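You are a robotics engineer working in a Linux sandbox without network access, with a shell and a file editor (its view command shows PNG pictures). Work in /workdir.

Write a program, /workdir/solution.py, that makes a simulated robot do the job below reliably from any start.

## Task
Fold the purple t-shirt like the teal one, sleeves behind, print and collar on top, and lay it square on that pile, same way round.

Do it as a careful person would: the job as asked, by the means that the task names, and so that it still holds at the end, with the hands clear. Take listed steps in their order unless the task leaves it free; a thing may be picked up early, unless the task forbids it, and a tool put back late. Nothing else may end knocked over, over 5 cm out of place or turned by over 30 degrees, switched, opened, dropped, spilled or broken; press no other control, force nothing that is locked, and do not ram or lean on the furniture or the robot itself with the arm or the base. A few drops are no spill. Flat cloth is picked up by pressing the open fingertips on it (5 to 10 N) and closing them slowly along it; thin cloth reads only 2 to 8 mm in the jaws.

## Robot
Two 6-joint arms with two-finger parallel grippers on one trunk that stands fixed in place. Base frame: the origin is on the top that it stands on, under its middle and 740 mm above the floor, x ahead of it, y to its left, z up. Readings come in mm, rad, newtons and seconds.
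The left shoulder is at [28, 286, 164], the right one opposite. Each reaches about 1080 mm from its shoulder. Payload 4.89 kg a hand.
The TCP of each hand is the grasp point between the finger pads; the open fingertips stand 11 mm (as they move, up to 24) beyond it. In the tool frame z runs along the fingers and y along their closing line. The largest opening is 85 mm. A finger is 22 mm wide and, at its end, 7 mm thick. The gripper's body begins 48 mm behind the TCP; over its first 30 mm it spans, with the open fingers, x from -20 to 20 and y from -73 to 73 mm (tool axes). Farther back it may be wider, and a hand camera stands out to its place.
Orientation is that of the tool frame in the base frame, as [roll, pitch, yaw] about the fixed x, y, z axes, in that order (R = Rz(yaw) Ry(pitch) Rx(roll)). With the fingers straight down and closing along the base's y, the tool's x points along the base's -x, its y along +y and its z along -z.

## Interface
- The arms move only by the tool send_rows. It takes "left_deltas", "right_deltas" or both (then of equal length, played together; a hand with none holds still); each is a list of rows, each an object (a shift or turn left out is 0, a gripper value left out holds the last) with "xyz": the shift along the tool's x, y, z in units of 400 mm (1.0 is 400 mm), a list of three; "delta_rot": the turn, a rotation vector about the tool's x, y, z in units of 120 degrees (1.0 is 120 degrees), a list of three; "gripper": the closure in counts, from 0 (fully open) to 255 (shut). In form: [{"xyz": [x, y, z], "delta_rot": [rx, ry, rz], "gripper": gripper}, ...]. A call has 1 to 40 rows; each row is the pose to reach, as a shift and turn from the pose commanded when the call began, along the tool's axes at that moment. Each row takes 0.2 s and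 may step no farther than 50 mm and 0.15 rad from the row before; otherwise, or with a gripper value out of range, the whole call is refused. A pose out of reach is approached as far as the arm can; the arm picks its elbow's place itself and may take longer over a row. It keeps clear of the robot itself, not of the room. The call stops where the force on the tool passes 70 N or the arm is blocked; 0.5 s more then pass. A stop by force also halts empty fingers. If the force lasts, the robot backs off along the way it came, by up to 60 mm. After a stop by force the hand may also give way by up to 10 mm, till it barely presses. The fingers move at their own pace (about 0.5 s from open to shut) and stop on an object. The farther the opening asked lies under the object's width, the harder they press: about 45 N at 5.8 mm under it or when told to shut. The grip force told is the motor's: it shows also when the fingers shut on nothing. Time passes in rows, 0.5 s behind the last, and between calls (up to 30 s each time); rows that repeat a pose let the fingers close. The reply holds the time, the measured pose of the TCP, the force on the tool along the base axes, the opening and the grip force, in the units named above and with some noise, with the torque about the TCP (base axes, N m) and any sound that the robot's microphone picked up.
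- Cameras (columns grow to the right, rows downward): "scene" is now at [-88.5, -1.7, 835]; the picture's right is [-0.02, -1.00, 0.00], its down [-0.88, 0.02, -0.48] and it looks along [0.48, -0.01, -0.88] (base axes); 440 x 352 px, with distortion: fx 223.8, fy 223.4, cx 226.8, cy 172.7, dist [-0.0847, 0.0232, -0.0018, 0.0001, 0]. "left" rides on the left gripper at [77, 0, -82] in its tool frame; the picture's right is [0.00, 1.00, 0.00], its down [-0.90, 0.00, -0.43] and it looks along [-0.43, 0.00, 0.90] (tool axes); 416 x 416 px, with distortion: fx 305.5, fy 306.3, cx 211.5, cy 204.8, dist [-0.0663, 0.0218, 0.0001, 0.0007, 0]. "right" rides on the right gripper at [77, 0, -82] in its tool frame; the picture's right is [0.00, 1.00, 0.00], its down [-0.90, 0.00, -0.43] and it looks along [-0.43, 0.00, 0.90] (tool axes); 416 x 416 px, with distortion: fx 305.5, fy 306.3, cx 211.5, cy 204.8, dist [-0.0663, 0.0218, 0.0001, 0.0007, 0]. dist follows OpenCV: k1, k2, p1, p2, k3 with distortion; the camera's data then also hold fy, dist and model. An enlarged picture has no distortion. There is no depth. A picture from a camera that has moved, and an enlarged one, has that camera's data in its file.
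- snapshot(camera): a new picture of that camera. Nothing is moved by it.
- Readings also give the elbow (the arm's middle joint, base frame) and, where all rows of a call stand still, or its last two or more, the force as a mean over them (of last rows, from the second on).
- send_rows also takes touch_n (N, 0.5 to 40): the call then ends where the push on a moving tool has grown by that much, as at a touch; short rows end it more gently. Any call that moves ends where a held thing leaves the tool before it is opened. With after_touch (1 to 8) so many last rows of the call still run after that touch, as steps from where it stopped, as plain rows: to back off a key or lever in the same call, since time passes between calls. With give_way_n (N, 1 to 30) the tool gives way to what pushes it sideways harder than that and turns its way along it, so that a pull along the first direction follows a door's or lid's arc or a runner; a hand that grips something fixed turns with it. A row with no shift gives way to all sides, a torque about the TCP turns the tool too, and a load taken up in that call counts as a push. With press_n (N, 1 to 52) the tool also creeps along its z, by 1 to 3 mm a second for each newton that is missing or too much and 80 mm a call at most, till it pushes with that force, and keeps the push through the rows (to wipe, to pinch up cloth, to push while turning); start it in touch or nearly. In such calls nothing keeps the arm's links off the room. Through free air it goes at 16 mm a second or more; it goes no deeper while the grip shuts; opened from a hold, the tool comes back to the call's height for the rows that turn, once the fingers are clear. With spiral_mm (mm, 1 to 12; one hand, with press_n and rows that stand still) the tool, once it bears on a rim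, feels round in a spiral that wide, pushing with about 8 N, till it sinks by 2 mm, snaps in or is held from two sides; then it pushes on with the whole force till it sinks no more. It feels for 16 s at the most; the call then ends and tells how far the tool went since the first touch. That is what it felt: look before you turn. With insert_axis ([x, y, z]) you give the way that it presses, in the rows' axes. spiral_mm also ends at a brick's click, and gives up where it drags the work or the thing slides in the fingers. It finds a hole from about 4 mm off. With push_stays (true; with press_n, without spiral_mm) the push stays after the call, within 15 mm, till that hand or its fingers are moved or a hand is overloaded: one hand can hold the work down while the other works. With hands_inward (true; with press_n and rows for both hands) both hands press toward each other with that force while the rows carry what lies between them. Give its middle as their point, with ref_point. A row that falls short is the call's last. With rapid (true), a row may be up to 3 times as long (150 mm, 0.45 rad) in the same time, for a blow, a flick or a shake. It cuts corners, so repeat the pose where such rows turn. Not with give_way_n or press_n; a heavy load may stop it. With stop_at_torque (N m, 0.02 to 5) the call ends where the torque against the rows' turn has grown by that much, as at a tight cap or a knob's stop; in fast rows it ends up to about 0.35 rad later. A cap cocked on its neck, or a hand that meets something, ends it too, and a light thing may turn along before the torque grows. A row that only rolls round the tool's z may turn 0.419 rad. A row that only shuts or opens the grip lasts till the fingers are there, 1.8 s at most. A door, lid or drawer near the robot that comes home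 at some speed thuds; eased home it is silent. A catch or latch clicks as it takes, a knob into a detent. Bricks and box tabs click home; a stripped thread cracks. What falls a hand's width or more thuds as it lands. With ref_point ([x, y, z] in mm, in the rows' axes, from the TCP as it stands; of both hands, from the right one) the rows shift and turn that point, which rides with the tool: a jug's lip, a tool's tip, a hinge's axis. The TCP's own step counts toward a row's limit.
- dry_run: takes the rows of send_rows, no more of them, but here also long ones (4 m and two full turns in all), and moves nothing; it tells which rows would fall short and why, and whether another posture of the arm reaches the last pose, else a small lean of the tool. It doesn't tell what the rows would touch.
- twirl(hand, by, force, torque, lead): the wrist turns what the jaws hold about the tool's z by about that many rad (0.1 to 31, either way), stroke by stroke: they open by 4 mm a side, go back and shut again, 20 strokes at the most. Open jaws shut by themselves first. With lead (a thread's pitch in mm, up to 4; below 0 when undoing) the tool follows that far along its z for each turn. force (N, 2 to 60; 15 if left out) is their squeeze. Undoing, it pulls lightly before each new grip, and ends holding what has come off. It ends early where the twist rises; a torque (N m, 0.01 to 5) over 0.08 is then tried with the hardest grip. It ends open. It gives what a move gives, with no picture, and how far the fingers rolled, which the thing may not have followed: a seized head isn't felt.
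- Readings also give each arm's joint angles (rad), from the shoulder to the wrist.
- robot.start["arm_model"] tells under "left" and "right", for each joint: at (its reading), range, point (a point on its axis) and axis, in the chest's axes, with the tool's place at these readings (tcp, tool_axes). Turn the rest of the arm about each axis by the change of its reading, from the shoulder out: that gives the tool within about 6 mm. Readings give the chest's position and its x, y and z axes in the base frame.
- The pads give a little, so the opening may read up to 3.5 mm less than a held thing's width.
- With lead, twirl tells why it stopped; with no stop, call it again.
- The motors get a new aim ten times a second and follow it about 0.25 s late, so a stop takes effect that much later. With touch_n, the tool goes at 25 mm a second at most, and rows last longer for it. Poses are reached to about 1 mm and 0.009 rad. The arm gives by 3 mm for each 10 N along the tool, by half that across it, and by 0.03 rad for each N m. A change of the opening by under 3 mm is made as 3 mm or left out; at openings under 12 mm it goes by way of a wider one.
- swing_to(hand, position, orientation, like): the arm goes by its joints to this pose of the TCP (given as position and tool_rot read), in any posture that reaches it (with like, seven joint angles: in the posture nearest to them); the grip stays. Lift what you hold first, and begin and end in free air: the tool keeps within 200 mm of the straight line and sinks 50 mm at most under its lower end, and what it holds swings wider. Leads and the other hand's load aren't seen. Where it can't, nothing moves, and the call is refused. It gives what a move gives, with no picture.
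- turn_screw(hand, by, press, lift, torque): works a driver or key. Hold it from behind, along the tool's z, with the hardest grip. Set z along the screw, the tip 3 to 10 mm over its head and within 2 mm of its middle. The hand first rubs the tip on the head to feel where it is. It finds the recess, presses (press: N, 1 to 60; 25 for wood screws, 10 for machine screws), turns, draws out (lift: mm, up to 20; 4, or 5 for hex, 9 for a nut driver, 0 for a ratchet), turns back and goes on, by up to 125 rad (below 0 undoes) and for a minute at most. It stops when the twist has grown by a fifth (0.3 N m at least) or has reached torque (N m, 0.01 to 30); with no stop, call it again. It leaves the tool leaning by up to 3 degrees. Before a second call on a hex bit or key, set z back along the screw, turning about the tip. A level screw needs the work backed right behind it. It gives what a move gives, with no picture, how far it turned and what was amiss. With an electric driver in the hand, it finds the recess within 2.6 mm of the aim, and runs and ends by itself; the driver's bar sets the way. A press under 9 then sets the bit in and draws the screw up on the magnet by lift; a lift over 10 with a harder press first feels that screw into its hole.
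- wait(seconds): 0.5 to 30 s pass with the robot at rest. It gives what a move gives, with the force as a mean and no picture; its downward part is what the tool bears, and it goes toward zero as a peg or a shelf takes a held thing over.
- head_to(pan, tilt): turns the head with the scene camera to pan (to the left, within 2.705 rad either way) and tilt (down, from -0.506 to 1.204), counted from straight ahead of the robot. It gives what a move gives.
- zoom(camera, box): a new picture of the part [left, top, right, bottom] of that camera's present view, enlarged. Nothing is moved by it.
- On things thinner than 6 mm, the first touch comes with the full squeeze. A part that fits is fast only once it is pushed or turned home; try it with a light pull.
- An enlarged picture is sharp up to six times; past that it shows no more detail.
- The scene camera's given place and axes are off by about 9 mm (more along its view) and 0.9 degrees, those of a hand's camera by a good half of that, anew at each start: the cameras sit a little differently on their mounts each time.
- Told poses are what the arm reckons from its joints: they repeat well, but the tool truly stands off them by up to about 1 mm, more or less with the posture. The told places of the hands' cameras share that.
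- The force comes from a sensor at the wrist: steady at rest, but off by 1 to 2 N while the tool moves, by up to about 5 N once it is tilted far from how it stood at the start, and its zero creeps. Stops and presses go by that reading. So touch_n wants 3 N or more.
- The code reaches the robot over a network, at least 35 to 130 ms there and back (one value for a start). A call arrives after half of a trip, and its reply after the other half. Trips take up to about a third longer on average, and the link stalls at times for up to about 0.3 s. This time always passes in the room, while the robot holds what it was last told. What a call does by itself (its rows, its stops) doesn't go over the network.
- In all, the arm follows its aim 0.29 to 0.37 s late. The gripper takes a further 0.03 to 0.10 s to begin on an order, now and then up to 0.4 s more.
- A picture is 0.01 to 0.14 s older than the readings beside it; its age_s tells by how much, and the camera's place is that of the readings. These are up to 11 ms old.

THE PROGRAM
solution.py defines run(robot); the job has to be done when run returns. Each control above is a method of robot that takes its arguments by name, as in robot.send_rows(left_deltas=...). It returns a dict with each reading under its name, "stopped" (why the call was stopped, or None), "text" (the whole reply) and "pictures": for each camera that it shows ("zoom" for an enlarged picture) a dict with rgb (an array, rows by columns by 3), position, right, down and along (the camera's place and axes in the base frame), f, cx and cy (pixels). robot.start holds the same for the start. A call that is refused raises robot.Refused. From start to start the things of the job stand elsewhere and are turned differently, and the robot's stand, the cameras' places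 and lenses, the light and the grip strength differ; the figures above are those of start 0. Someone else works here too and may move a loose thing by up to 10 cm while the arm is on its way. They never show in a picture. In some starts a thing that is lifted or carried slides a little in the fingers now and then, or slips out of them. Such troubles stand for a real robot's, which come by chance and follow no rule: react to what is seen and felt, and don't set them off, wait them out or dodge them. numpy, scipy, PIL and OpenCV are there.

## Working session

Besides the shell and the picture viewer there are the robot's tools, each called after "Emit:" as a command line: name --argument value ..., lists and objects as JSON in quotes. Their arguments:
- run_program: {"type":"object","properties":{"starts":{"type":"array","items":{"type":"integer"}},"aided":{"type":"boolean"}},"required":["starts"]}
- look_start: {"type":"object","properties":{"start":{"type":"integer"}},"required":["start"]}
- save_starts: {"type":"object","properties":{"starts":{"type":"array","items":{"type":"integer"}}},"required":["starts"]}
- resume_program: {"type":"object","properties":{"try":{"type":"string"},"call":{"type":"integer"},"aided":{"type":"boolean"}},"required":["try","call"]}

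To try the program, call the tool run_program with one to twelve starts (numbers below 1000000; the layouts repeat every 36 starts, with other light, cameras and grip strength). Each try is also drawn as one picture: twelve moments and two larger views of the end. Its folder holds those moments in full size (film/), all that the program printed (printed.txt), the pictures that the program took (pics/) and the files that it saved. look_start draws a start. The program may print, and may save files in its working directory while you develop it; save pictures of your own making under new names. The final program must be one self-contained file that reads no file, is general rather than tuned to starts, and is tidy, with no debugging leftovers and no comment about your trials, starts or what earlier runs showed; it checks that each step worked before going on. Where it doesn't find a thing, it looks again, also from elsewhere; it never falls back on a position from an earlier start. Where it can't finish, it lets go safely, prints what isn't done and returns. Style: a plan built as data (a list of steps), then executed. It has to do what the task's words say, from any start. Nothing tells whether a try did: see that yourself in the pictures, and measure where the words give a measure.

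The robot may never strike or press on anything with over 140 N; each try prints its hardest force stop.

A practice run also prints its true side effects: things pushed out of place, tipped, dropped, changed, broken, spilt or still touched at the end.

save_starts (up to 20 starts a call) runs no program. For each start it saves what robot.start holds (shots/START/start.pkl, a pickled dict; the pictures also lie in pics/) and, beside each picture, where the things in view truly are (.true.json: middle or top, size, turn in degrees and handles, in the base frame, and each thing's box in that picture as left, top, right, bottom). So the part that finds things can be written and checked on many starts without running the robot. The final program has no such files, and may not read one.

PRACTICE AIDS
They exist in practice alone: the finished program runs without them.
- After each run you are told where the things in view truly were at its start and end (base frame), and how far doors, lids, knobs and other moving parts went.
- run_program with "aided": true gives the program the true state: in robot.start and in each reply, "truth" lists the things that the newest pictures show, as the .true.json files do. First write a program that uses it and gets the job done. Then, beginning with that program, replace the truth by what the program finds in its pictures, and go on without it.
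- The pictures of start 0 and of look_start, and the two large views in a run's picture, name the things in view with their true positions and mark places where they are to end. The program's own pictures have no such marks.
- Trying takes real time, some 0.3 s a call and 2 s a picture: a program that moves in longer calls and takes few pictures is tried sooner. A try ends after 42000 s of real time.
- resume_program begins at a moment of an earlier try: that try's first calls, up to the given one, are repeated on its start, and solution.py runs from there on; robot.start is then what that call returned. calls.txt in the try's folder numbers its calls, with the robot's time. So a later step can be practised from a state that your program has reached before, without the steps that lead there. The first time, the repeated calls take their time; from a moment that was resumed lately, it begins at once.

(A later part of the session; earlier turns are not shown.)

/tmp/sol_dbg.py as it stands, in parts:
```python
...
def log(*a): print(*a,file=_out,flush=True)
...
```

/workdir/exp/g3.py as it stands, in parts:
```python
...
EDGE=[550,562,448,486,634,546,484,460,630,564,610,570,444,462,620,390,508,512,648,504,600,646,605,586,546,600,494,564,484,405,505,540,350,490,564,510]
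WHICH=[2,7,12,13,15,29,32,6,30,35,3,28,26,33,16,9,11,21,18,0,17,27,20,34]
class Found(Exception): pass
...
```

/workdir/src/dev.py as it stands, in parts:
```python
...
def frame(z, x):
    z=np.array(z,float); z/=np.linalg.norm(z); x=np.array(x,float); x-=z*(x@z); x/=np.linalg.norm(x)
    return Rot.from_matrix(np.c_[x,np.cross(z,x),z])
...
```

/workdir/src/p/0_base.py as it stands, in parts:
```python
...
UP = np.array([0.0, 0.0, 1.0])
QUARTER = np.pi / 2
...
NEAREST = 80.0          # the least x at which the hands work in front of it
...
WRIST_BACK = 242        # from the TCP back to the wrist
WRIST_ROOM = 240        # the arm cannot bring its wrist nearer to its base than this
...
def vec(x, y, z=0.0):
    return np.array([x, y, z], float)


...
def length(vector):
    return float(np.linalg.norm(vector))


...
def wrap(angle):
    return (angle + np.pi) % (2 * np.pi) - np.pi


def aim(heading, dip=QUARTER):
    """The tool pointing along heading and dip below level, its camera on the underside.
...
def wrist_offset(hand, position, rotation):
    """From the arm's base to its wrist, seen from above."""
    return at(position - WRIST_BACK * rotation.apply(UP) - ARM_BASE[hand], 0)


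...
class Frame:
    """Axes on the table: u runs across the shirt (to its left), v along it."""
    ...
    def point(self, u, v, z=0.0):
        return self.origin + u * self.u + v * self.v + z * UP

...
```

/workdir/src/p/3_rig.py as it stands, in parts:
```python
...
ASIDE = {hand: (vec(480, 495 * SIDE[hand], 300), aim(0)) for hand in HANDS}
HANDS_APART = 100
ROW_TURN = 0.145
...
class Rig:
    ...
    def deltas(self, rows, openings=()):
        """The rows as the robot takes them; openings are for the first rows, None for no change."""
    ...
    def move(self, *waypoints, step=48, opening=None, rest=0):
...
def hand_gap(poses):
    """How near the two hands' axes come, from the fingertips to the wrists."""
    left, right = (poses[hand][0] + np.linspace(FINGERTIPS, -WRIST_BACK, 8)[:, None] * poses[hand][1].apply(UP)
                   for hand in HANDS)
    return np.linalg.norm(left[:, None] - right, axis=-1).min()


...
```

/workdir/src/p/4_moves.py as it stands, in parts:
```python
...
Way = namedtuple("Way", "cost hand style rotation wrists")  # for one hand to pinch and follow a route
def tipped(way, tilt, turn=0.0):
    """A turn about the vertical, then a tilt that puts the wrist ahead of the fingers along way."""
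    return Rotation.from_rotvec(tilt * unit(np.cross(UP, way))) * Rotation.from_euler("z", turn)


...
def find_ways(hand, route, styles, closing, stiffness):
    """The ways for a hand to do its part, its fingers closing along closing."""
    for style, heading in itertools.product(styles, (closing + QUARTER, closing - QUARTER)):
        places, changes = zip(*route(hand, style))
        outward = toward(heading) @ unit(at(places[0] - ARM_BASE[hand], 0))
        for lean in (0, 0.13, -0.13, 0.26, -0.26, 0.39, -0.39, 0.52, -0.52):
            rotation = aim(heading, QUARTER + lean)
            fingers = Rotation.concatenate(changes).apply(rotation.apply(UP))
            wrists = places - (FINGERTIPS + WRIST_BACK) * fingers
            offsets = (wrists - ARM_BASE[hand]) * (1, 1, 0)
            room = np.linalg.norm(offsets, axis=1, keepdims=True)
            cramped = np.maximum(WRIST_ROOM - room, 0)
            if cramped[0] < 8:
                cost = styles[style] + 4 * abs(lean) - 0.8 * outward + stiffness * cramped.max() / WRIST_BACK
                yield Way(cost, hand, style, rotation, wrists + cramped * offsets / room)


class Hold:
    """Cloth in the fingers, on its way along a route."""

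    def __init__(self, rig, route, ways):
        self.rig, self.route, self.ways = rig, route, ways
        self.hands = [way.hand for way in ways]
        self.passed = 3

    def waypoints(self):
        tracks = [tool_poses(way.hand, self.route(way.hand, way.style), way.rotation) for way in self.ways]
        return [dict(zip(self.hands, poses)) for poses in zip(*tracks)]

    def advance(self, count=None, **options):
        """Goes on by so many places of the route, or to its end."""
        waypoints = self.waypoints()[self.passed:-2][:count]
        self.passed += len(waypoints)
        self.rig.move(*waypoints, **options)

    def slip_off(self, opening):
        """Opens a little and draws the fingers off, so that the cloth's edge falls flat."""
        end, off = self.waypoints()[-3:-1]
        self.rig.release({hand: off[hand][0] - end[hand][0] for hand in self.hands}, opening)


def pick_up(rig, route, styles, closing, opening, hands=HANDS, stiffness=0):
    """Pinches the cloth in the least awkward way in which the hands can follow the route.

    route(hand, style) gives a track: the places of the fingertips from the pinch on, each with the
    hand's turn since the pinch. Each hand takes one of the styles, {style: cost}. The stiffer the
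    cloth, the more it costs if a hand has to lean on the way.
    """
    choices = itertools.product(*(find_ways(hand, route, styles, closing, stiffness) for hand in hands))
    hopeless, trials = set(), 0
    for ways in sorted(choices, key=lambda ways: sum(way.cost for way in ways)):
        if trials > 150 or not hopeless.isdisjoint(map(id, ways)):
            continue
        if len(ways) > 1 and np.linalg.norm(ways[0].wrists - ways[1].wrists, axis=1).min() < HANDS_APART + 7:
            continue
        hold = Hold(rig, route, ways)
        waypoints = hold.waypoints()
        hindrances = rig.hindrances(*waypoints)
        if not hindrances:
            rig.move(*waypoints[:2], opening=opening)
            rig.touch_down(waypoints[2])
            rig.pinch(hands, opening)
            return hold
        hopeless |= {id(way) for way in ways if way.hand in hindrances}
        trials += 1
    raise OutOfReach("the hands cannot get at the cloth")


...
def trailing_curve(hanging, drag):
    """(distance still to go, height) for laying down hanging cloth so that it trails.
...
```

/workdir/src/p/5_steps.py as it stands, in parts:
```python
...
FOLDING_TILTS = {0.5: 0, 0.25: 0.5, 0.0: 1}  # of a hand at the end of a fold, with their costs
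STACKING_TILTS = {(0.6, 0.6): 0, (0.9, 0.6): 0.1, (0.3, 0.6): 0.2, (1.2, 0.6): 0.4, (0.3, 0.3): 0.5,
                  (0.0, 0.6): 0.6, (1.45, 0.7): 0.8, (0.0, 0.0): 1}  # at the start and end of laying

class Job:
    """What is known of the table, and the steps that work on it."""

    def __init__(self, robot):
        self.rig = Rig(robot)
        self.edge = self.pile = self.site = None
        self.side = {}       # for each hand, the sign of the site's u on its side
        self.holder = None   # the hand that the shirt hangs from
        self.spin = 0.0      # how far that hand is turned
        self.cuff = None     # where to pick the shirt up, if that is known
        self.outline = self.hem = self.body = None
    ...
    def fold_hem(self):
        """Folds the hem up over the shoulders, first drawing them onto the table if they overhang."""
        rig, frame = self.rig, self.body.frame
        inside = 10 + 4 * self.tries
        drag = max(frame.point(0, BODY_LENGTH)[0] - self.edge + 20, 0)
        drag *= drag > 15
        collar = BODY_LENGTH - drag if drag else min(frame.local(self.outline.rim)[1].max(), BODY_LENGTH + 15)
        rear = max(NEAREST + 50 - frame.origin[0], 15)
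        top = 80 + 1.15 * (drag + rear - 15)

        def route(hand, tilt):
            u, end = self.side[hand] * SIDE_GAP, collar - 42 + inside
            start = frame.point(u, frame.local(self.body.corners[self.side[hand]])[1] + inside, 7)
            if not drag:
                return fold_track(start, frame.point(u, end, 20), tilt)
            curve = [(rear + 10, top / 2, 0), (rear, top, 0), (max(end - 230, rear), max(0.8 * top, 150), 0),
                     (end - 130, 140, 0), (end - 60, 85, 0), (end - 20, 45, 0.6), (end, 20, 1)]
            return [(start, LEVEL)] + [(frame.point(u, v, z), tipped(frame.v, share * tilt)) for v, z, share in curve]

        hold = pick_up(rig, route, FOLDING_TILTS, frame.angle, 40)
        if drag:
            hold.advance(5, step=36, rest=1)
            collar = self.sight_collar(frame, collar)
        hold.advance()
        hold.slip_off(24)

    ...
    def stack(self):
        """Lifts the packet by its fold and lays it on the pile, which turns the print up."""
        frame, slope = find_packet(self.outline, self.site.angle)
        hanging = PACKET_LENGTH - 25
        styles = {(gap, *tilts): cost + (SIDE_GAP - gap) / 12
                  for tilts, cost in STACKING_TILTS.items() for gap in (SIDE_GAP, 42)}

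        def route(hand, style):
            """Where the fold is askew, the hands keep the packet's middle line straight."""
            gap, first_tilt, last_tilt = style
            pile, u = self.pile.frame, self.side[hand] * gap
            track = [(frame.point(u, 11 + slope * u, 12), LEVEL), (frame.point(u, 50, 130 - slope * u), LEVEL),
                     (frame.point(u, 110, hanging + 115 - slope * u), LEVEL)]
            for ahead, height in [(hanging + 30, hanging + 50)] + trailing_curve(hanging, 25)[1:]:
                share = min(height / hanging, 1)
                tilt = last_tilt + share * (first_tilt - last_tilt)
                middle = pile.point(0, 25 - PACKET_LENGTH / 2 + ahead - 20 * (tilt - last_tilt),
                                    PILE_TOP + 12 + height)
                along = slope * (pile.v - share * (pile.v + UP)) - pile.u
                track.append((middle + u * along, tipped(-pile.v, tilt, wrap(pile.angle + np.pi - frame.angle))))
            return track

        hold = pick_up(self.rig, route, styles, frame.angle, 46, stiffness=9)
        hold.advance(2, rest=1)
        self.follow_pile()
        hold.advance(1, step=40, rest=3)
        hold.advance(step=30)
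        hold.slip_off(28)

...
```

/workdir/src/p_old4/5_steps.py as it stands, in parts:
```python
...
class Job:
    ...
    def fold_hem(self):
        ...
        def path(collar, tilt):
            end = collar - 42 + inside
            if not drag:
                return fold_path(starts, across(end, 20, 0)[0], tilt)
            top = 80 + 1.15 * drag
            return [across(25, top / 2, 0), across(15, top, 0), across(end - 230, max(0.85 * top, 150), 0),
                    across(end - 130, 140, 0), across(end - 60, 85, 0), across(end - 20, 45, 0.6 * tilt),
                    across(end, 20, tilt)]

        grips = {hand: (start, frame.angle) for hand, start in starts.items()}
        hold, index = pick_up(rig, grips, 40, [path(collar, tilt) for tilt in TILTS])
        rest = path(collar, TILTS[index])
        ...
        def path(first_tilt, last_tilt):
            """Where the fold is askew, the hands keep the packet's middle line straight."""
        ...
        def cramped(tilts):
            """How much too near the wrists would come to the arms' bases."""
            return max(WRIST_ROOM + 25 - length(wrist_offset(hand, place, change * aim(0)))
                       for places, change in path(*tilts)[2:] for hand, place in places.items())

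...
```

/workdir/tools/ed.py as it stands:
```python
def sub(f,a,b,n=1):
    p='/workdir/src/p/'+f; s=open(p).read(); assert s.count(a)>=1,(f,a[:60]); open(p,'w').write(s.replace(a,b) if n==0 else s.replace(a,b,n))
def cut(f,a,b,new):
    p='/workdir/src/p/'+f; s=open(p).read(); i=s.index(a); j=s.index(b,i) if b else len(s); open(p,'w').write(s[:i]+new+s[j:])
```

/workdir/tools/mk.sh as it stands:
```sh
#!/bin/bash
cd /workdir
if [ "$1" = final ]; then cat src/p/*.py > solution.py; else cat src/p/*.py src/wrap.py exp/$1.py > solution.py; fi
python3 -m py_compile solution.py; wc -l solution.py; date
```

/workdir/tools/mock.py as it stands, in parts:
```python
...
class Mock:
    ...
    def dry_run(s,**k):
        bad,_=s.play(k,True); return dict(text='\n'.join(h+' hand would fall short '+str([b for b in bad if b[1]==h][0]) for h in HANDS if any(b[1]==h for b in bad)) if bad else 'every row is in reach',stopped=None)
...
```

```bash
cd /workdir && cat > exp/g4.py <<'E'
MOCK=False
import re
def run(robot):
    global CAP; CAP=1e9
    job=Job(robot); rig=job.rig
    rig.move({'left':(vec(400,100,250),aim(-QUARTER)),'right':ASIDE['right']})
    def probe(hand,P,q):
        rows=[{hand:(p,q)} for p in P]
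        t=robot.dry_run(**rig.deltas(rows))['text']
        m=re.search(r'short: row (\d+)',t)
        return P[int(m.group(1))-1] if m else None
    for yaw in (0,-0.14):
      for y in (-20,10,40,70):
        out=[]
        for z in (31,60,100,150,200,250,300):
            r=probe('left',[vec(300,y,z)]+[vec(x,y,z) for x in np.arange(190,40,-4)],aim(-QUARTER+yaw)); out.append(None if r is None else int(r[0]))
        log('left yaw',yaw,'y',y,out)
E
tools/mk.sh g4
```

```text
1323 solution.py
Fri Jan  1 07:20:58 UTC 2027
```

Emit:
run_program --starts '[0]'

```text
start 0: the program ran to its end; ended at 6 s after 57 calls; force stops 0; side effects: none; picture: runs/021_start0/film.png
truly, at the start (base frame, mm): purple t-shirt middle [348.0, -59.0, 24.0], its own corners (two of the hem, then the upper outer ends) [[372.0, -40.0, 1.0], [347.0, -38.0, 1.0], [313.0, -101.0, 1.0], [328.0, 21.0, 7.0]], the middle of its top edge [373.0, -114.0, 10.0], 23% lying open; folded teal t-shirt middle [256.0, 260.0, 31.0], turned 77.0 degrees; folded yellow t-shirt middle [257.0, 259.0, 10.0], turned 75.0 degrees
truly, at the end (base frame, mm): purple t-shirt middle [348.0, -59.0, 24.0], its own corners (two of the hem, then the upper outer ends) [[372.0, -40.0, 1.0], [347.0, -38.0, 1.0], [313.0, -101.0, 1.0], [328.0, 21.0, 7.0]], the middle of its top edge [373.0, -114.0, 10.0], 23% lying open; folded teal t-shirt middle [256.0, 260.0, 31.0], turned 77.0 degrees; folded yellow t-shirt middle [257.0, 259.0, 10.0], turned 75.0 degrees
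```

```bash
cd /workdir && cat runs/021_start0/log.txt; python3 -c "
import cv2,numpy as np
a=cv2.imread('runs/018_start38/film/07_144s.png'); print(a.shape); cv2.imwrite('view/b.png',np.hstack([a,cv2.imread('runs/018_start38/film/08_172s.png')]))"
```

```text
left yaw 0 y -20 [102, 94, 78, 66, 54, 42, None]
left yaw 0 y 10 [106, 94, 78, 66, 54, 42, None]
left yaw 0 y 40 [94, 86, 62, None, None, None, None]
left yaw 0 y 70 [None, None, None, None, None, None, None]
left yaw -0.14 y -20 [102, 94, 78, 66, 54, 42, None]
left yaw -0.14 y 10 [106, 98, 78, 66, 54, 42, None]
left yaw -0.14 y 40 [86, 82, None, None, None, None, None]
left yaw -0.14 y 70 [None, None, None, None, None, None, None]
(400, 640, 3)
```

View /workdir/view/b.png

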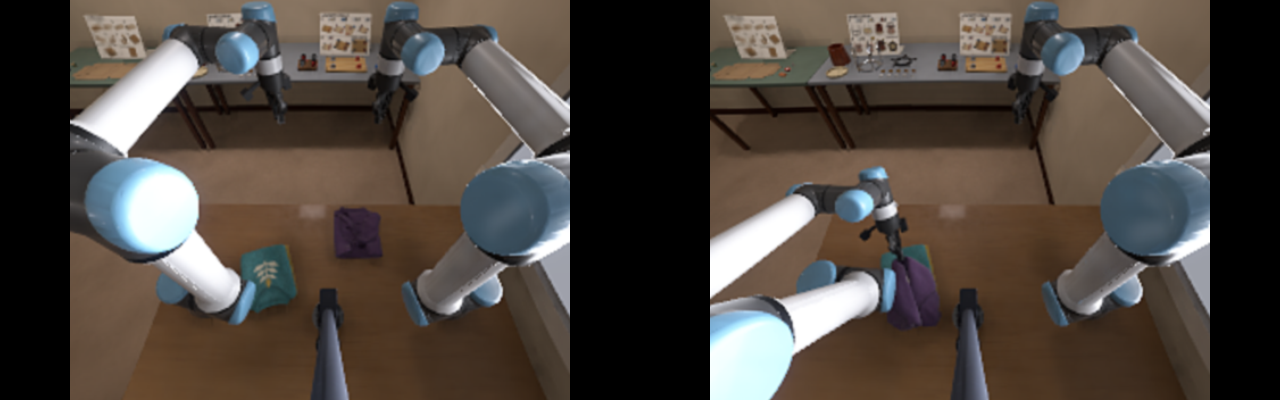

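```bash
cd /workdir && cat > exp/g4.py <<'E'
MOCK=False
import re
def run(robot):
    global CAP; CAP=1e9
    job=Job(robot); rig=job.rig
    rig.move({'left':(vec(330,60,330),aim(-QUARTER)),'right':(vec(330,-80,330),aim(QUARTER))},opening=0)
    hanging=205
    for name,(x,y,a) in (('2',(125,217,106)),('32',(40,216,93))):
      pile=Frame(vec(x,y),np.radians(a+90)); log('== layout',name)
      for ul,ur in ((66,-66),(42,-72)):
       for lean in (0.39,0.52,0.65,0.8):
        for t1,t2 in ((0,0),(0.3,0.3),(0.6,0.6),(0.9,0.6),(1.2,0.6)):
            W=[]
            for ahead,height in [(hanging+15,hanging+50)]+trailing_curve(hanging,15)[1:]:
                share=min(height/hanging,1); tilt=t2+share*(t1-t2)
                mid=pile.point(0,25-115+ahead-20*(tilt-t2),54+height); w={}
                for h,u,hd in (('left',ul,-QUARTER),('right',ur,QUARTER)):
                    q=tipped(-pile.v,tilt,wrap(pile.angle+np.pi))*aim(hd,QUARTER-lean*np.sign(hd)*1)
                    if (q.apply(UP)@(-pile.u))<0: q=tipped(-pile.v,tilt,wrap(pile.angle+np.pi))*aim(hd,QUARTER+lean*np.sign(hd))
                    w[h]=(mid-u*pile.u-24*q.apply(UP),q)
                W.append(w)
            cr=max(WRIST_ROOM-length(wrist_offset('left',*w['left'])) for w in W)
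            if cr>30: continue
            try: rows,_=rig.rows(W,48,apart=0)
            except OutOfReach as e: log(ul,lean,t1,t2,'X',e); continue
            t=robot.dry_run(**rig.deltas(rows[-40:]))['text']
            log(ul,lean,t1,t2,'cr',round(cr),'gap',round(min(hand_gap(r) for r in rows)),'n',len(rows),[ (l.split()[0],re.search(r'short: row ([\d, ]+)',l).group(1),re.search(r'row \d+: ([^;]+)',l).group(1)[14:],re.search(r'short by ([\d.]+)',l).group(1)) for l in t.splitlines() if 'short' in l] or 'OK')
E
tools/mk.sh g4
```

```text
1333 solution.py
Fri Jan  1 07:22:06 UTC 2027
```

Emit:
run_program --starts '[0]' --aided true

```text
start 0: the program ran to its end; ended at 9 s after 81 calls; force stops 0; side effects: none; picture: runs/022_start0/film.png
truly, at the start (base frame, mm): purple t-shirt middle [348.0, -59.0, 24.0], its own corners (two of the hem, then the upper outer ends) [[372.0, -40.0, 1.0], [347.0, -38.0, 1.0], [313.0, -101.0, 1.0], [328.0, 21.0, 7.0]], the middle of its top edge [373.0, -114.0, 10.0], 23% lying open; folded teal t-shirt middle [256.0, 260.0, 31.0], turned 77.0 degrees; folded yellow t-shirt middle [257.0, 259.0, 10.0], turned 75.0 degrees
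truly, at the end (base frame, mm): purple t-shirt middle [348.0, -59.0, 24.0], its own corners (two of the hem, then the upper outer ends) [[372.0, -40.0, 1.0], [347.0, -38.0, 1.0], [313.0, -101.0, 1.0], [328.0, 21.0, 7.0]], the middle of its top edge [373.0, -114.0, 10.0], 23% lying open; folded teal t-shirt middle [256.0, 260.0, 31.0], turned 77.0 degrees; folded yellow t-shirt middle [257.0, 259.0, 10.0], turned 75.0 degrees
```

```bash
cd /workdir && cat runs/022_start0/log.txt | cut -c1-230
```

```text
== layout 2
66 0.39 0 0 cr -9 gap 68 n 21 [('left', '8, 9, 10, 11 ', 'meet the other arm', '39.0'), ('right', '12, 13 ', 'meet the other arm', '39.0')]
66 0.39 0.3 0.3 cr -8 gap 87 n 19 OK
66 0.39 0.6 0.6 cr -9 gap 104 n 20 [('left', '12, 13, 14, 15, 16, 17, 18, 19, 20 ', "meet the robot's body", '13.0')]
66 0.39 0.9 0.6 cr -19 gap 123 n 19 [('left', '10, 11, 12, 13, 14, 15, 16, 17, 18, 19 ', "meet the robot's body", '17.0')]
66 0.39 1.2 0.6 cr -35 gap 123 n 20 [('left', '10, 11, 12, 13, 14, 15, 16, 17, 18, 19, 20 ', "meet the robot's body", '7.0')]
66 0.52 0 0 cr -40 gap 61 n 21 [('left', '7, 8, 9, 10, 11 ', 'meet the other arm', '15.0'), ('right', '12, 13, 14, 15, 16 ', 'meet the other arm', '38.0')]
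66 0.52 0.3 0.3 cr -39 gap 79 n 19 [('left', '8, 9, 10, 11 ', 'meet the other arm', '40.0'), ('right', '11, 12 ', 'meet the other arm', '22.0')]
66 0.52 0.6 0.6 cr -39 gap 97 n 19 OK
66 0.52 0.9 0.6 cr -46 gap 115 n 19 [('left', '10, 11, 12, 13, 14, 15, 16, 17, 18, 19 ', "meet the robot's body", '5.0')]
66 0.52 1.2 0.6 cr -58 gap 115 n 20 [('left', '11, 12, 13, 14, 15, 16, 17, 18, 19, 20 ', "meet the robot's body", '27.0')]
66 0.65 0 0 cr -68 gap 68 n 20 [('left', '7, 8, 9, 10, 11, 12, 13 ', 'meet the other arm', '15.0'), ('right', '12, 13 ', 'meet the other arm', '17.0')]
66 0.65 0.3 0.3 cr -68 gap 78 n 19 [('left', '7, 8, 9, 10, 11 ', 'meet the other arm', '22.0')]
66 0.65 0.6 0.6 cr -68 gap 96 n 19 OK
66 0.65 0.9 0.6 cr -72 gap 105 n 19 OK
66 0.65 1.2 0.6 cr -80 gap 105 n 20 [('left', '11, 12, 13, 14, 15, 16, 17, 18, 19, 20 ', "meet the robot's body", '16.0')]
66 0.8 0 0 cr -98 gap 94 n 19 [('left', '9, 10, 11, 12, 13, 14, 15, 16, 17, 18, 19 ', 'meet the other arm', '20.0'), ('right', '8, 9 ', 'meet the other arm', '10.0')]
66 0.8 0.3 0.3 cr -99 gap 91 n 19 [('left', '8 ', 'meet the other arm', '13.0'), ('right', '8 ', 'meet the other arm', '12.0')]
66 0.8 0.6 0.6 cr -98 gap 94 n 19 [('left', '8, 9 ', 'meet the other arm', '7.0'), ('right', '11, 12, 13, 14 ', 'meet the other arm', '39.0')]
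66 0.8 0.9 0.6 cr -99 gap 94 n 19 [('left', '8, 9, 10, 18 ', 'meet the other arm', '10.0'), ('right', '11, 12, 13, 14, 15, 16, 17, 18 ', 'meet the other arm', '23.0')]
66 0.8 1.2 0.6 cr -103 gap 94 n 21 [('left', '10, 11, 12, 20 ', 'meet the other arm', '5.0'), ('right', '13, 14, 15, 16, 17, 18, 19, 20 ', 'meet the other arm', '25.0')]
42 0.39 0 0 cr -33 gap 61 n 19 [('left', '6, 7, 8, 9, 10 ', 'meet the other arm', '38.0'), ('right', '11, 12, 13, 14, 15 ', 'meet the other arm', '40.0')]
42 0.39 0.3 0.3 cr -32 gap 77 n 19 [('left', '8, 9 ', 'meet the other arm', '26.0'), ('right', '9 ', 'meet the other arm', '10.0')]
42 0.39 0.6 0.6 cr -33 gap 90 n 20 OK
42 0.39 0.9 0.6 cr -42 gap 106 n 19 OK
42 0.39 1.2 0.6 cr -57 gap 106 n 20 [('left', '11, 12, 13, 14, 15, 16, 17, 18, 19, 20 ', "meet the robot's body", '12.0')]
42 0.52 0 0 cr -64 gap 58 n 19 [('left', '6, 7, 8, 9, 10, 11, 12, 19 ', 'meet the other arm', '4.0'), ('right', '11, 12, 13, 14, 15, 16, 17, 18, 19 ', 'meet the other arm', '33.0')]
42 0.52 0.3 0.3 cr -63 gap 71 n 19 [('left', '7, 8, 9, 10 ', 'meet the other arm', '4.0'), ('right', '11 ', 'meet the other arm', '15.0')]
42 0.52 0.6 0.6 cr -63 gap 90 n 19 OK
42 0.52 0.9 0.6 cr -70 gap 101 n 19 OK
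42 0.52 1.2 0.6 cr -80 gap 101 n 20 [('left', '12, 13 ', "meet the robot's body", '32.0'), ('right', '12 ', 'meet the other arm', '11.0')]
42 0.65 0 0 cr -92 gap 75 n 19 [('left', '8, 9, 10, 11, 12, 13, 14, 15, 16, 17, 18, 19 ', 'meet the other arm', '43.0')]
42 0.65 0.3 0.3 cr -92 gap 77 n 19 [('left', '8, 9, 10, 11, 12, 13, 14, 15, 16, 17, 18, 19 ', 'meet the other arm', '37.0')]
42 0.65 0.6 0.6 cr -92 gap 91 n 19 [('left', '9 ', 'meet the other arm', '19.0'), ('right', '11, 12, 13, 14, 15, 16, 17, 18, 19 ', 'meet the other arm', '36.0')]
42 0.65 0.9 0.6 cr -96 gap 91 n 19 [('left', '9, 10, 19 ', 'meet the other arm', '19.0'), ('right', '11, 12, 13, 14, 15, 16, 17, 18, 19 ', 'meet the other arm', '12.0')]
42 0.65 1.2 0.6 cr -103 gap 91 n 20 [('left', '10, 11, 18, 19, 20 ', 'meet the other arm', '11.0'), ('right', '12, 13, 14, 15, 16, 17, 18 ', 'meet the other arm', '25.0')]
42 0.8 0 0 cr -122 gap 80 n 19 [('left', '7, 8, 9, 10, 11, 12, 13, 14, 15, 16, 17, 18, 19 ', 'meet the other arm', '33.0')]
42 0.8 0.3 0.3 cr -122 gap 80 n 19 [('left', '7, 8, 9, 10, 11, 12, 13, 14, 15, 16, 17, 18, 19 ', 'meet the other arm', '21.0')]
42 0.8 0.6 0.6 cr -122 gap 80 n 19 [('left', '7, 8, 9, 10, 11, 12, 13, 14, 15, 16, 17, 18, 19 ', 'meet the other arm', '13.0')]
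42 0.8 0.9 0.6 cr -123 gap 80 n 19 [('left', '7, 8, 9, 10, 11, 12, 13, 14, 15, 16, 17, 18, 19 ', 'meet the other arm', '17.0')]
42 0.8 1.2 0.6 cr -127 gap 80 n 21 [('left', '9, 10, 11, 12, 13 ', 'meet the other arm', '19.0'), ('right', '13, 14, 15, 16, 17, 18, 19, 20, 21 ', 'meet the other arm', '32.0')]
== layout 32
66 0.39 0 0 cr 2 gap 78 n 21 [('left', '10, 11 ', 'meet the other arm', '29.0'), ('right', '9, 10 ', "meet the robot's body", '6.0')]
66 0.39 0.3 0.3 cr 2 gap 95 n 23 [('left', '13, 14, 15 ', "meet the robot's body", '24.0'), ('right', '10, 11, 12, 14 ', "meet the robot's body", '26.0')]
66 0.39 0.6 0.6 cr 2 gap 107 n 21 [('left', '13, 14 ', "meet the robot's body", '46.0'), ('right', '13 ', 'meet the other arm', '11.0')]
66 0.39 0.9 0.6 cr -1 gap 117 n 22 [('left', '12, 13, 14, 15, 16, 17, 18, 19, 20, 21, 22 ', "meet the robot's body", '19.0')]
66 0.39 1.2 0.6 cr -11 gap 123 n 21 [('left', '12, 13, 14, 15, 16, 17, 18, 19, 20, 21 ', "meet the robot's body", '29.0')]
66 0.52 0 0 cr -29 gap 72 n 21 [('left', '10, 11, 12, 13 ', 'meet the other arm', '41.0'), ('right', '17, 18 ', 'meet the other arm', '11.0')]
66 0.52 0.3 0.3 cr -29 gap 86 n 21 [('left', '10, 14, 15 ', 'meet the other arm', '12.0'), ('right', '10, 15, 16 ', "meet the robot's body", '39.0')]
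66 0.52 0.6 0.6 cr -29 gap 98 n 21 [('left', '13, 14 ', "meet the robot's body", '33.0'), ('right', '10, 11, 12, 13, 14 ', "meet the robot's body", '21.0')]
66 0.52 0.9 0.6 cr -30 gap 108 n 22 [('left', '12, 13, 14 ', "meet the robot's body", '10.0')]
66 0.52 1.2 0.6 cr -37 gap 115 n 21 [('left', '12, 13, 14, 15, 16, 17, 18, 19, 20, 21 ', "meet the robot's body", '25.0')]
66 0.65 0 0 cr -58 gap 66 n 21 [('left', '8, 9, 10, 11, 12, 13 ', 'meet the other arm', '43.0'), ('right', '9, 10 ', "meet the robot's body", '12.0')]
66 0.65 0.3 0.3 cr -58 gap 78 n 21 [('left', '8, 9, 10, 11, 12, 13 ', 'meet the other arm', '36.0'), ('right', '10 ', "meet the robot's body", '36.0')]
66 0.65 0.6 0.6 cr -58 gap 90 n 21 [('left', '10, 11, 12, 13 ', 'meet the other arm', '38.0'), ('right', '10, 11 ', "meet the robot's body", '34.0')]
66 0.65 0.9 0.6 cr -58 gap 98 n 21 [('left', '10, 13 ', 'meet the other arm', '6.0'), ('right', '10 ', "meet the robot's body", '20.0')]
66 0.65 1.2 0.6 cr -62 gap 105 n 21 [('left', '12, 13, 14, 15, 16, 17, 18, 19, 20, 21 ', "meet the robot's body", '17.0'), ('right', '11, 12 ', "meet the robot's body", '25.0')]
66 0.8 0 0 cr -88 gap 81 n 22 OK
66 0.8 0.3 0.3 cr -88 gap 78 n 21 [('left', '8, 9, 10, 11, 12, 13, 14, 15, 16, 17, 18, 19, 20, 21 ', 'meet the other arm', '4.0'), ('right', '10 ', "meet the robot's body", '38.0')]
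66 0.8 0.6 0.6 cr -88 gap 84 n 21 [('left', '9, 10, 11, 12 ', 'meet the other arm', '6.0'), ('right', '10 ', "meet the robot's body", '36.0')]
66 0.8 0.9 0.6 cr -87 gap 94 n 21 [('left', '10, 11, 12, 13 ', 'meet the other arm', '28.0'), ('right', '10 ', "meet the robot's body", '35.0')]
66 0.8 1.2 0.6 cr -88 gap 94 n 21 [('left', '10, 11, 12, 13 ', 'meet the other arm', '19.0'), ('right', '10 ', "meet the robot's body", '23.0')]
42 0.39 0 0 cr -22 gap 69 n 21 [('left', '10, 12 ', 'meet the other arm', '36.0')]
42 0.39 0.3 0.3 cr -22 gap 82 n 21 [('left', '11 ', 'meet the other arm', '5.0'), ('right', '10, 11 ', "meet the robot's body", '29.0')]
42 0.39 0.6 0.6 cr -22 gap 94 n 21 [('left', '14, 15 ', "meet the robot's body", '26.0'), ('right', '11, 12, 15 ', "meet the robot's body", '10.0')]
42 0.39 0.9 0.6 cr -25 gap 100 n 22 [('left', '13, 14, 15, 16 ', "meet the robot's body", '11.0'), ('right', '15 ', 'meet the other arm', '12.0')]
42 0.39 1.2 0.6 cr -34 gap 106 n 21 [('left', '12, 13, 14, 15, 16, 17, 18, 19, 20, 21 ', "meet the robot's body", '9.0')]
42 0.52 0 0 cr -53 gap 63 n 21 [('left', '8, 9, 10, 11, 12, 13 ', 'meet the other arm', '36.0'), ('right', '9, 10 ', "meet the robot's body", '6.0')]
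42 0.52 0.3 0.3 cr -53 gap 75 n 21 [('left', '10, 11, 12 ', 'meet the other arm', '33.0'), ('right', '10 ', "meet the robot's body", '36.0')]
42 0.52 0.6 0.6 cr -53 gap 86 n 21 [('right', '10 ', "meet the robot's body", '13.0')]
42 0.52 0.9 0.6 cr -54 gap 94 n 21 [('left', '14, 15, 16, 17, 18, 19, 20, 21 ', "meet the robot's body", '15.0'), ('right', '11, 12, 13 ', "meet the robot's body", '6.0')]
42 0.52 1.2 0.6 cr -60 gap 101 n 21 [('left', '13, 14 ', "meet the robot's body", '39.0'), ('right', '13 ', 'meet the other arm', '17.0')]
42 0.65 0 0 cr -82 gap 64 n 21 [('left', '8, 9, 10, 11, 12, 13 ', 'meet the other arm', '13.0'), ('right', '9, 10 ', "meet the robot's body", '13.0')]
42 0.65 0.3 0.3 cr -82 gap 68 n 21 [('left', '9, 10, 11, 12, 13 ', 'meet the other arm', '35.0'), ('right', '10 ', "meet the robot's body", '41.0')]
42 0.65 0.6 0.6 cr -82 gap 77 n 21 [('left', '9, 10, 11, 12, 13 ', 'meet the other arm', '14.0'), ('right', '10 ', "meet the robot's body", '24.0')]
42 0.65 0.9 0.6 cr -82 gap 89 n 21 [('left', '10, 11, 12 ', 'meet the other arm', '23.0'), ('right', '10, 11 ', "meet the robot's body", '19.0')]
42 0.65 1.2 0.6 cr -85 gap 91 n 21 [('left', '11, 12, 13 ', 'meet the other arm', '20.0')]
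42 0.8 0 0 cr -112 gap 80 n 23 [('left', '10, 11, 12, 13, 14, 15, 16, 17, 18, 19, 20, 21, 22, 23 ', 'meet the other arm', '37.0'), ('right', '11, 12 ', "meet the robot's body", '30.0')]
42 0.8 0.3 0.3 cr -112 gap 80 n 21 [('left', '9, 10, 11, 12, 13, 14, 15, 16, 17, 18, 19, 20, 21 ', 'meet the other arm', '35.0'), ('right', '10 ', "meet the robot's body", '36.0')]
42 0.8 0.6 0.6 cr -112 gap 80 n 21 [('left', '9, 10, 11, 12, 13 ', 'meet the other arm', '25.0'), ('right', '10 ', "meet the robot's body", '35.0')]
42 0.8 0.9 0.6 cr -111 gap 80 n 21 [('left', '9, 10, 11, 12, 13, 14, 15, 16, 17, 18, 19, 20, 21 ', 'meet the other arm', '34.0'), ('right', '10 ', "meet the robot's body", '24.0')]
42 0.8 1.2 0.6 cr -112 gap 80 n 21 [('left', '9, 10, 11, 12, 13 ', 'meet the other arm', '34.0'), ('right', '10 ', "meet the robot's body", '23.0')]
```

```bash
cd /workdir && python3 - <<'E'
import sys; sys.path.insert(0,'tools')
from ed import *
cut('4_moves.py','            if cramped[0] < 8:','\n\nclass Hold','''            later = (cramped[:, 0] / WRIST_BACK / np.abs(fingers[:, 2])).max()
            if cramped[0, 0] < 20 and later < 0.9:
                cost = styles[style] + 4 * abs(lean) - 0.8 * outward + cramped[0, 0] / 12 + stiffness * later
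                yield Way(cost, hand, style, rotation, wrists + cramped * offsets / room)
''')
sub('4_moves.py','trials > 150','trials > 250')
sub('3_rig.py','HANDS_APART = 100','HANDS_APART = 84')
cut('5_steps.py','STACKING_TILTS =','\n\nclass Job','''STACKING_TILTS = {(0.6, 0.6): 0, (0.9, 0.6): 0.1, (1.2, 0.6): 0.4, (0.3, 0.3): 0.5, (0.0, 0.0): 1}  # first, last
''')
sub('5_steps.py','stiffness=9','stiffness=7')
sub('5_steps.py','''        inside = 10 + 4 * self.tries
''','')
sub('5_steps.py','''        rear = max(NEAREST + 50 - frame.origin[0], 15)
        top = 80 + 1.15 * (drag + rear - 15)

        def route(hand, tilt):
''','''        top = 80 + 1.15 * drag
        styles = {(tilt, 10 + 4 * self.tries + more): cost + more / 25
                  for tilt, cost in FOLDING_TILTS.items() for more in (0, 10, 22)}

        def route(hand, style):
            tilt, inside = style
''')
sub('5_steps.py','''            curve = [(rear + 10, top / 2, 0), (rear, top, 0), (max(end - 230, rear), max(0.8 * top, 150), 0),
''','''            curve = [(inside + 15, top / 2, 0), (inside + 5, top, 0), (end - 230, max(0.85 * top, 150), 0),
''')
sub('5_steps.py','pick_up(rig, route, FOLDING_TILTS, frame.angle, 40)','pick_up(rig, route, styles, frame.angle, 40)')
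s=open('exp/g3.py').read()
s=s.replace('WHICH=[2,7,12,13,15,29,32,6,30,35,3,28,26,33,16,9,11,21,18,0,17,27,20,34]','WHICH=[2,7,12,13,15,32,6,28,21,18]')
open('exp/g3.py','w').write(s)
E
tools/mk.sh g3
```

```text
1342 solution.py
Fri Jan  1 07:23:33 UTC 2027
```

Emit:
run_program --starts '[0]' --aided true

```text
start 0: the program ran to its end; ended at 86 s after 198 calls; force stops 0; side effects: none; picture: runs/023_start0/film.png
truly, at the start (base frame, mm): purple t-shirt middle [348.0, -59.0, 24.0], its own corners (two of the hem, then the upper outer ends) [[372.0, -40.0, 1.0], [347.0, -38.0, 1.0], [313.0, -101.0, 1.0], [328.0, 21.0, 7.0]], the middle of its top edge [373.0, -114.0, 10.0], 23% lying open; folded teal t-shirt middle [256.0, 260.0, 31.0], turned 77.0 degrees; folded yellow t-shirt middle [257.0, 259.0, 10.0], turned 75.0 degrees
truly, at the end (base frame, mm): purple t-shirt middle [348.0, -59.0, 24.0], its own corners (two of the hem, then the upper outer ends) [[372.0, -40.0, 1.0], [347.0, -38.0, 1.0], [313.0, -101.0, 1.0], [328.0, 21.0, 7.0]], the middle of its top edge [373.0, -114.0, 10.0], 23% lying open
```

```bash
cd /workdir && grep -v dry: runs/023_start0/log.txt | cut -c1-200
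```

```text
 send_rows 8  t 2.3 real 1  l[560, 170, 380] w85.2 r[560, -170, 380] w85.2
== layout 2 [ 88. -56.] -0.14
RESULT turn_over try 1 l 0.0 cam[0. 1.] z[0. 0.] c-0.6 lean 0.00 r 0.0 cam[-0. -1.] z[0. 0.] c-0.4 lean 0.36
RESULT fold_left try 1 l (0.5, 15) cam[-1.   0.1] z[0. 0.] c-0.2 lean 0.00 r (0.5, 15) cam[-1.   0.1] z[0. 0.] c-0.4 lean 0.00
RESULT fold_right try 1 l (0.5, 15) cam[-1.   0.1] z[0. 0.] c-0.4 lean 0.00 r (0.5, 15) cam[ 1.  -0.1] z[ 0.25 -0.04] c1.5 lean 0.54
RESULT fold_hem try 2 l (0.5, 20) cam[0.1 1. ] z[0. 0.] c-0.4 lean 0.00 r (0.5, 10) cam[-0.1 -1. ] z[0. 0.] c-0.8 lean 0.27
RESULT stack the hands cannot get at the cloth
== layout 7 [ 128. -136.] 0.0
RESULT turn_over try 3 l 0.4 cam[0. 1.] z[0. 0.] c-0.4 lean 0.00 r 0.0 cam[-0. -1.] z[-0.   -0.13] c0.1 lean 0.20
RESULT fold_left try 1 l (0.5, 15) cam[-1.  0.] z[0. 0.] c-0.2 lean 0.00 r (0.5, 15) cam[-1.  0.] z[0. 0.] c-0.5 lean 0.00
RESULT fold_right try 6 l (0.5, 15) cam[-1.  0.] z[0. 0.] c-0.4 lean 0.00 r (0.5, 15) cam[ 0.9 -0. ] z[-0.38  0.  ] c2.6 lean 0.04
RESULT fold_hem try 2 l (0.5, 10) cam[-0.  1.] z[0. 0.] c-0.8 lean 0.00 r (0.5, 10) cam[-0. -1.] z[0. 0.] c-0.0 lean 0.27
RESULT stack try 1 l (66, 0.6, 0.6) cam[-0.  1.] z[0. 0.] c-0.8 lean 0.00 r (66, 0.6, 0.6) cam[-0. -1.] z[0. 0.] c-0.6 lean 0.00
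== layout 12 [ 88. -56.] -0.14
RESULT turn_over try 1 l 0.0 cam[0. 1.] z[0. 0.] c-0.6 lean 0.00 r 0.0 cam[-0. -1.] z[0. 0.] c-0.4 lean 0.36
RESULT fold_left try 1 l (0.5, 15) cam[-1.   0.1] z[0. 0.] c-0.3 lean 0.00 r (0.5, 15) cam[-1.   0.1] z[0. 0.] c-0.4 lean 0.00
RESULT fold_right try 1 l (0.5, 15) cam[-1.   0.1] z[0. 0.] c-0.4 lean 0.00 r (0.5, 15) cam[ 1.  -0.1] z[ 0.25 -0.04] c1.5 lean 0.54
RESULT fold_hem try 2 l (0.5, 20) cam[0.1 1. ] z[0. 0.] c-0.4 lean 0.00 r (0.5, 10) cam[-0.1 -1. ] z[0. 0.] c-0.8 lean 0.28
RESULT stack try 1 l (66, 0.9, 0.6) cam[0.1 1. ] z[0. 0.] c-0.6 lean 0.00 r (66, 0.6, 0.6) cam[-0.1 -1. ] z[0. 0.] c-0.8 lean 0.00
== layout 13 [ 88. -56.] -0.21
RESULT turn_over try 2 l 0.4 cam[0. 1.] z[0. 0.] c-0.4 lean 0.00 r 0.0 cam[-0. -1.] z[0. 0.] c-0.4 lean 0.38
RESULT fold_left try 1 l (0.5, 15) cam[-1.   0.2] z[0. 0.] c-0.3 lean 0.00 r (0.5, 15) cam[-1.   0.2] z[0. 0.] c-0.3 lean 0.00
RESULT fold_right try 8 l (0.5, 15) cam[-1.   0.2] z[-0.13  0.03] c0.1 lean 0.00 r (0.5, 15) cam[ 0.9 -0.2] z[ 0.25 -0.05] c0.9 lean 0.54
RESULT fold_hem try 1 l (0.5, 10) cam[0.2 1. ] z[0. 0.] c-0.8 lean 0.00 r (0.5, 10) cam[-0.2 -1. ] z[0. 0.] c-0.8 lean 0.27
RESULT stack try 3 l (66, 0.9, 0.6) cam[0.2 1. ] z[0.03 0.13] c-0.0 lean 0.00 r (66, 0.6, 0.6) cam[-0.2 -1. ] z[0. 0.] c-0.8 lean 0.00
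== layout 15 [ 88. -56.] -0.14
RESULT turn_over try 1 l 0.0 cam[0. 1.] z[0. 0.] c-0.6 lean 0.00 r 0.0 cam[-0. -1.] z[0. 0.] c-0.5 lean 0.36
RESULT fold_left try 1 l (0.5, 15) cam[-1.   0.1] z[0. 0.] c-0.3 lean 0.00 r (0.5, 15) cam[-1.   0.1] z[0. 0.] c-0.3 lean 0.00
RESULT fold_right try 1 l (0.5, 15) cam[-1.   0.1] z[0. 0.] c-0.4 lean 0.00 r (0.5, 15) cam[ 1.  -0.1] z[ 0.25 -0.04] c1.5 lean 0.54
RESULT fold_hem try 2 l (0.5, 20) cam[0.1 1. ] z[0. 0.] c-0.4 lean 0.00 r (0.5, 10) cam[-0.1 -1. ] z[0. 0.] c-0.8 lean 0.31
RESULT stack try 1 l (66, 0.9, 0.6) cam[0.1 1. ] z[0. 0.] c-0.6 lean 0.00 r (66, 0.6, 0.6) cam[-0.1 -1. ] z[0. 0.] c-0.8 lean 0.03
== layout 32 [ 80. -56.] -0.21
RESULT turn_over try 2 l 0.4 cam[0. 1.] z[0. 0.] c-0.5 lean 0.00 r 0.0 cam[-0. -1.] z[0. 0.] c-0.5 lean 0.41
RESULT fold_left try 3 l (0.5, 15) cam[-1.   0.2] z[0. 0.] c-0.3 lean 0.00 r (0.25, 15) cam[-1.   0.2] z[0. 0.] c0.3 lean 0.00
RESULT fold_right try 8 l (0.5, 15) cam[-1.   0.2] z[0. 0.] c-0.4 lean 0.00 r (0.25, 15) cam[-0.9  0.2] z[ 0.25 -0.05] c1.7 lean 0.55
RESULT fold_hem try 2 l (0.5, 20) cam[0.2 1. ] z[0. 0.] c-0.4 lean 0.00 r (0.5, 10) cam[-0.2 -1. ] z[0. 0.] c-0.8 lean 0.36
RESULT stack the hands cannot get at the cloth
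== layout 6 [ 88. -56.] -0.28
RESULT turn_over try 2 l 0.4 cam[0. 1.] z[0. 0.] c-0.3 lean 0.00 r 0.0 cam[-0. -1.] z[0. 0.] c-0.4 lean 0.41
RESULT fold_left try 1 l (0.5, 15) cam[-1.   0.3] z[0. 0.] c-0.4 lean 0.00 r (0.5, 15) cam[-1.   0.3] z[0. 0.] c-0.3 lean 0.00
RESULT fold_right try 43 l (0.5, 15) cam[-0.9  0.3] z[-0.25  0.07] c0.6 lean 0.00 r (0.5, 15) cam[ 0.9 -0.3] z[ 0.25 -0.07] c0.8 lean 0.52
RESULT fold_hem try 1 l (0.5, 10) cam[0.3 1. ] z[0. 0.] c-0.7 lean 0.00 r (0.5, 10) cam[-0.3 -1. ] z[0. 0.] c-0.8 lean 0.22
RESULT stack try 1 l (66, 0.6, 0.6) cam[0.3 1. ] z[0. 0.] c-0.6 lean 0.00 r (66, 0.6, 0.6) cam[-0.3 -1. ] z[0. 0.] c-0.8 lean 0.00
== layout 28 [ 88. -48.] -0.14
RESULT turn_over try 1 l 0.0 cam[0. 1.] z[0. 0.] c-0.5 lean 0.00 r 0.0 cam[-0. -1.] z[0. 0.] c-0.4 lean 0.35
RESULT fold_left try 1 l (0.5, 15) cam[-1.   0.1] z[0. 0.] c-0.3 lean 0.00 r (0.5, 15) cam[-1.   0.1] z[0. 0.] c-0.4 lean 0.00
RESULT fold_right try 1 l (0.5, 15) cam[-1.   0.1] z[0. 0.] c-0.4 lean 0.00 r (0.5, 15) cam[ 1.  -0.1] z[0. 0.] c0.8 lean 0.36
RESULT fold_hem try 2 l (0.5, 20) cam[0.1 1. ] z[0. 0.] c-0.4 lean 0.00 r (0.5, 10) cam[-0.1 -1. ] z[0. 0.] c-0.8 lean 0.19
RESULT stack try 14 l (66, 0.9, 0.6) cam[0.1 1. ] z[0.02 0.13] c-0.1 lean 0.00 r (66, 0.9, 0.6) cam[-0.1 -1. ] z[0. 0.] c-0.6 lean 0.00
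== layout 21 [592.  80.] 2.93
RESULT turn_over try 1 l 0.0 cam[-0.  1.] z[0. 0.] c-0.5 lean 0.68 r 0.0 cam[-0. -1.] z[0. 0.] c-0.7 lean 0.00
RESULT fold_left try 1 l (0.5, 15) cam[-1.   0.2] z[0. 0.] c-0.8 lean 0.00 r (0.5, 15) cam[-1.   0.2] z[0. 0.] c-0.4 lean 0.00
RESULT fold_right try 3 l (0.5, 15) cam[-1.   0.2] z[0. 0.] c-0.7 lean 0.00 r (0.25, 15) cam[-1.   0.2] z[0. 0.] c0.3 lean 0.00
RESULT fold_hem try 21 l (0.0, 10) cam[0.2 1. ] z[0. 0.] c0.8 lean 0.00 r (0.25, 10) cam[-0.2 -1. ] z[0. 0.] c-0.1 lean 0.00
RESULT stack try 34 l (66, 0.6, 0.6) cam[0.2 0.9] z[-0.05 -0.25] c0.7 lean 0.00 r (66, 0.3, 0.3) cam[-0.2 -0.9] z[-0.05 -0.25] c0.9 lean 0.42
== layout 18 [592.  88.] 3.0
RESULT turn_over try 1 l 0.0 cam[-0.  1.] z[0. 0.] c-0.5 lean 0.71 r 0.0 cam[-0. -1.] z[0. 0.] c-0.7 lean 0.00
RESULT fold_left try 1 l (0.5, 15) cam[-1.   0.1] z[0. 0.] c-0.8 lean 0.00 r (0.5, 15) cam[-1.   0.1] z[0. 0.] c-0.4 lean 0.00
RESULT fold_right try 1 l (0.5, 15) cam[-1.   0.1] z[0. 0.] c-0.7 lean 0.00 r (0.5, 15) cam[-1.   0.1] z[0. 0.] c-0.3 lean 0.00
RESULT fold_hem try 25 l (0.0, 10) cam[0.1 1. ] z[0. 0.] c0.7 lean 0.00 r (0.25, 10) cam[-0.1 -1. ] z[0. 0.] c-0.1 lean 0.00
RESULT stack try 5 l (66, 0.6, 0.6) cam[0.1 1. ] z[-0.02 -0.13] c0.1 lean 0.00 r (66, 0.3, 0.3) cam[-0.1 -1. ] z[-0.04 -0.25] c1.1 lean 0.31
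```

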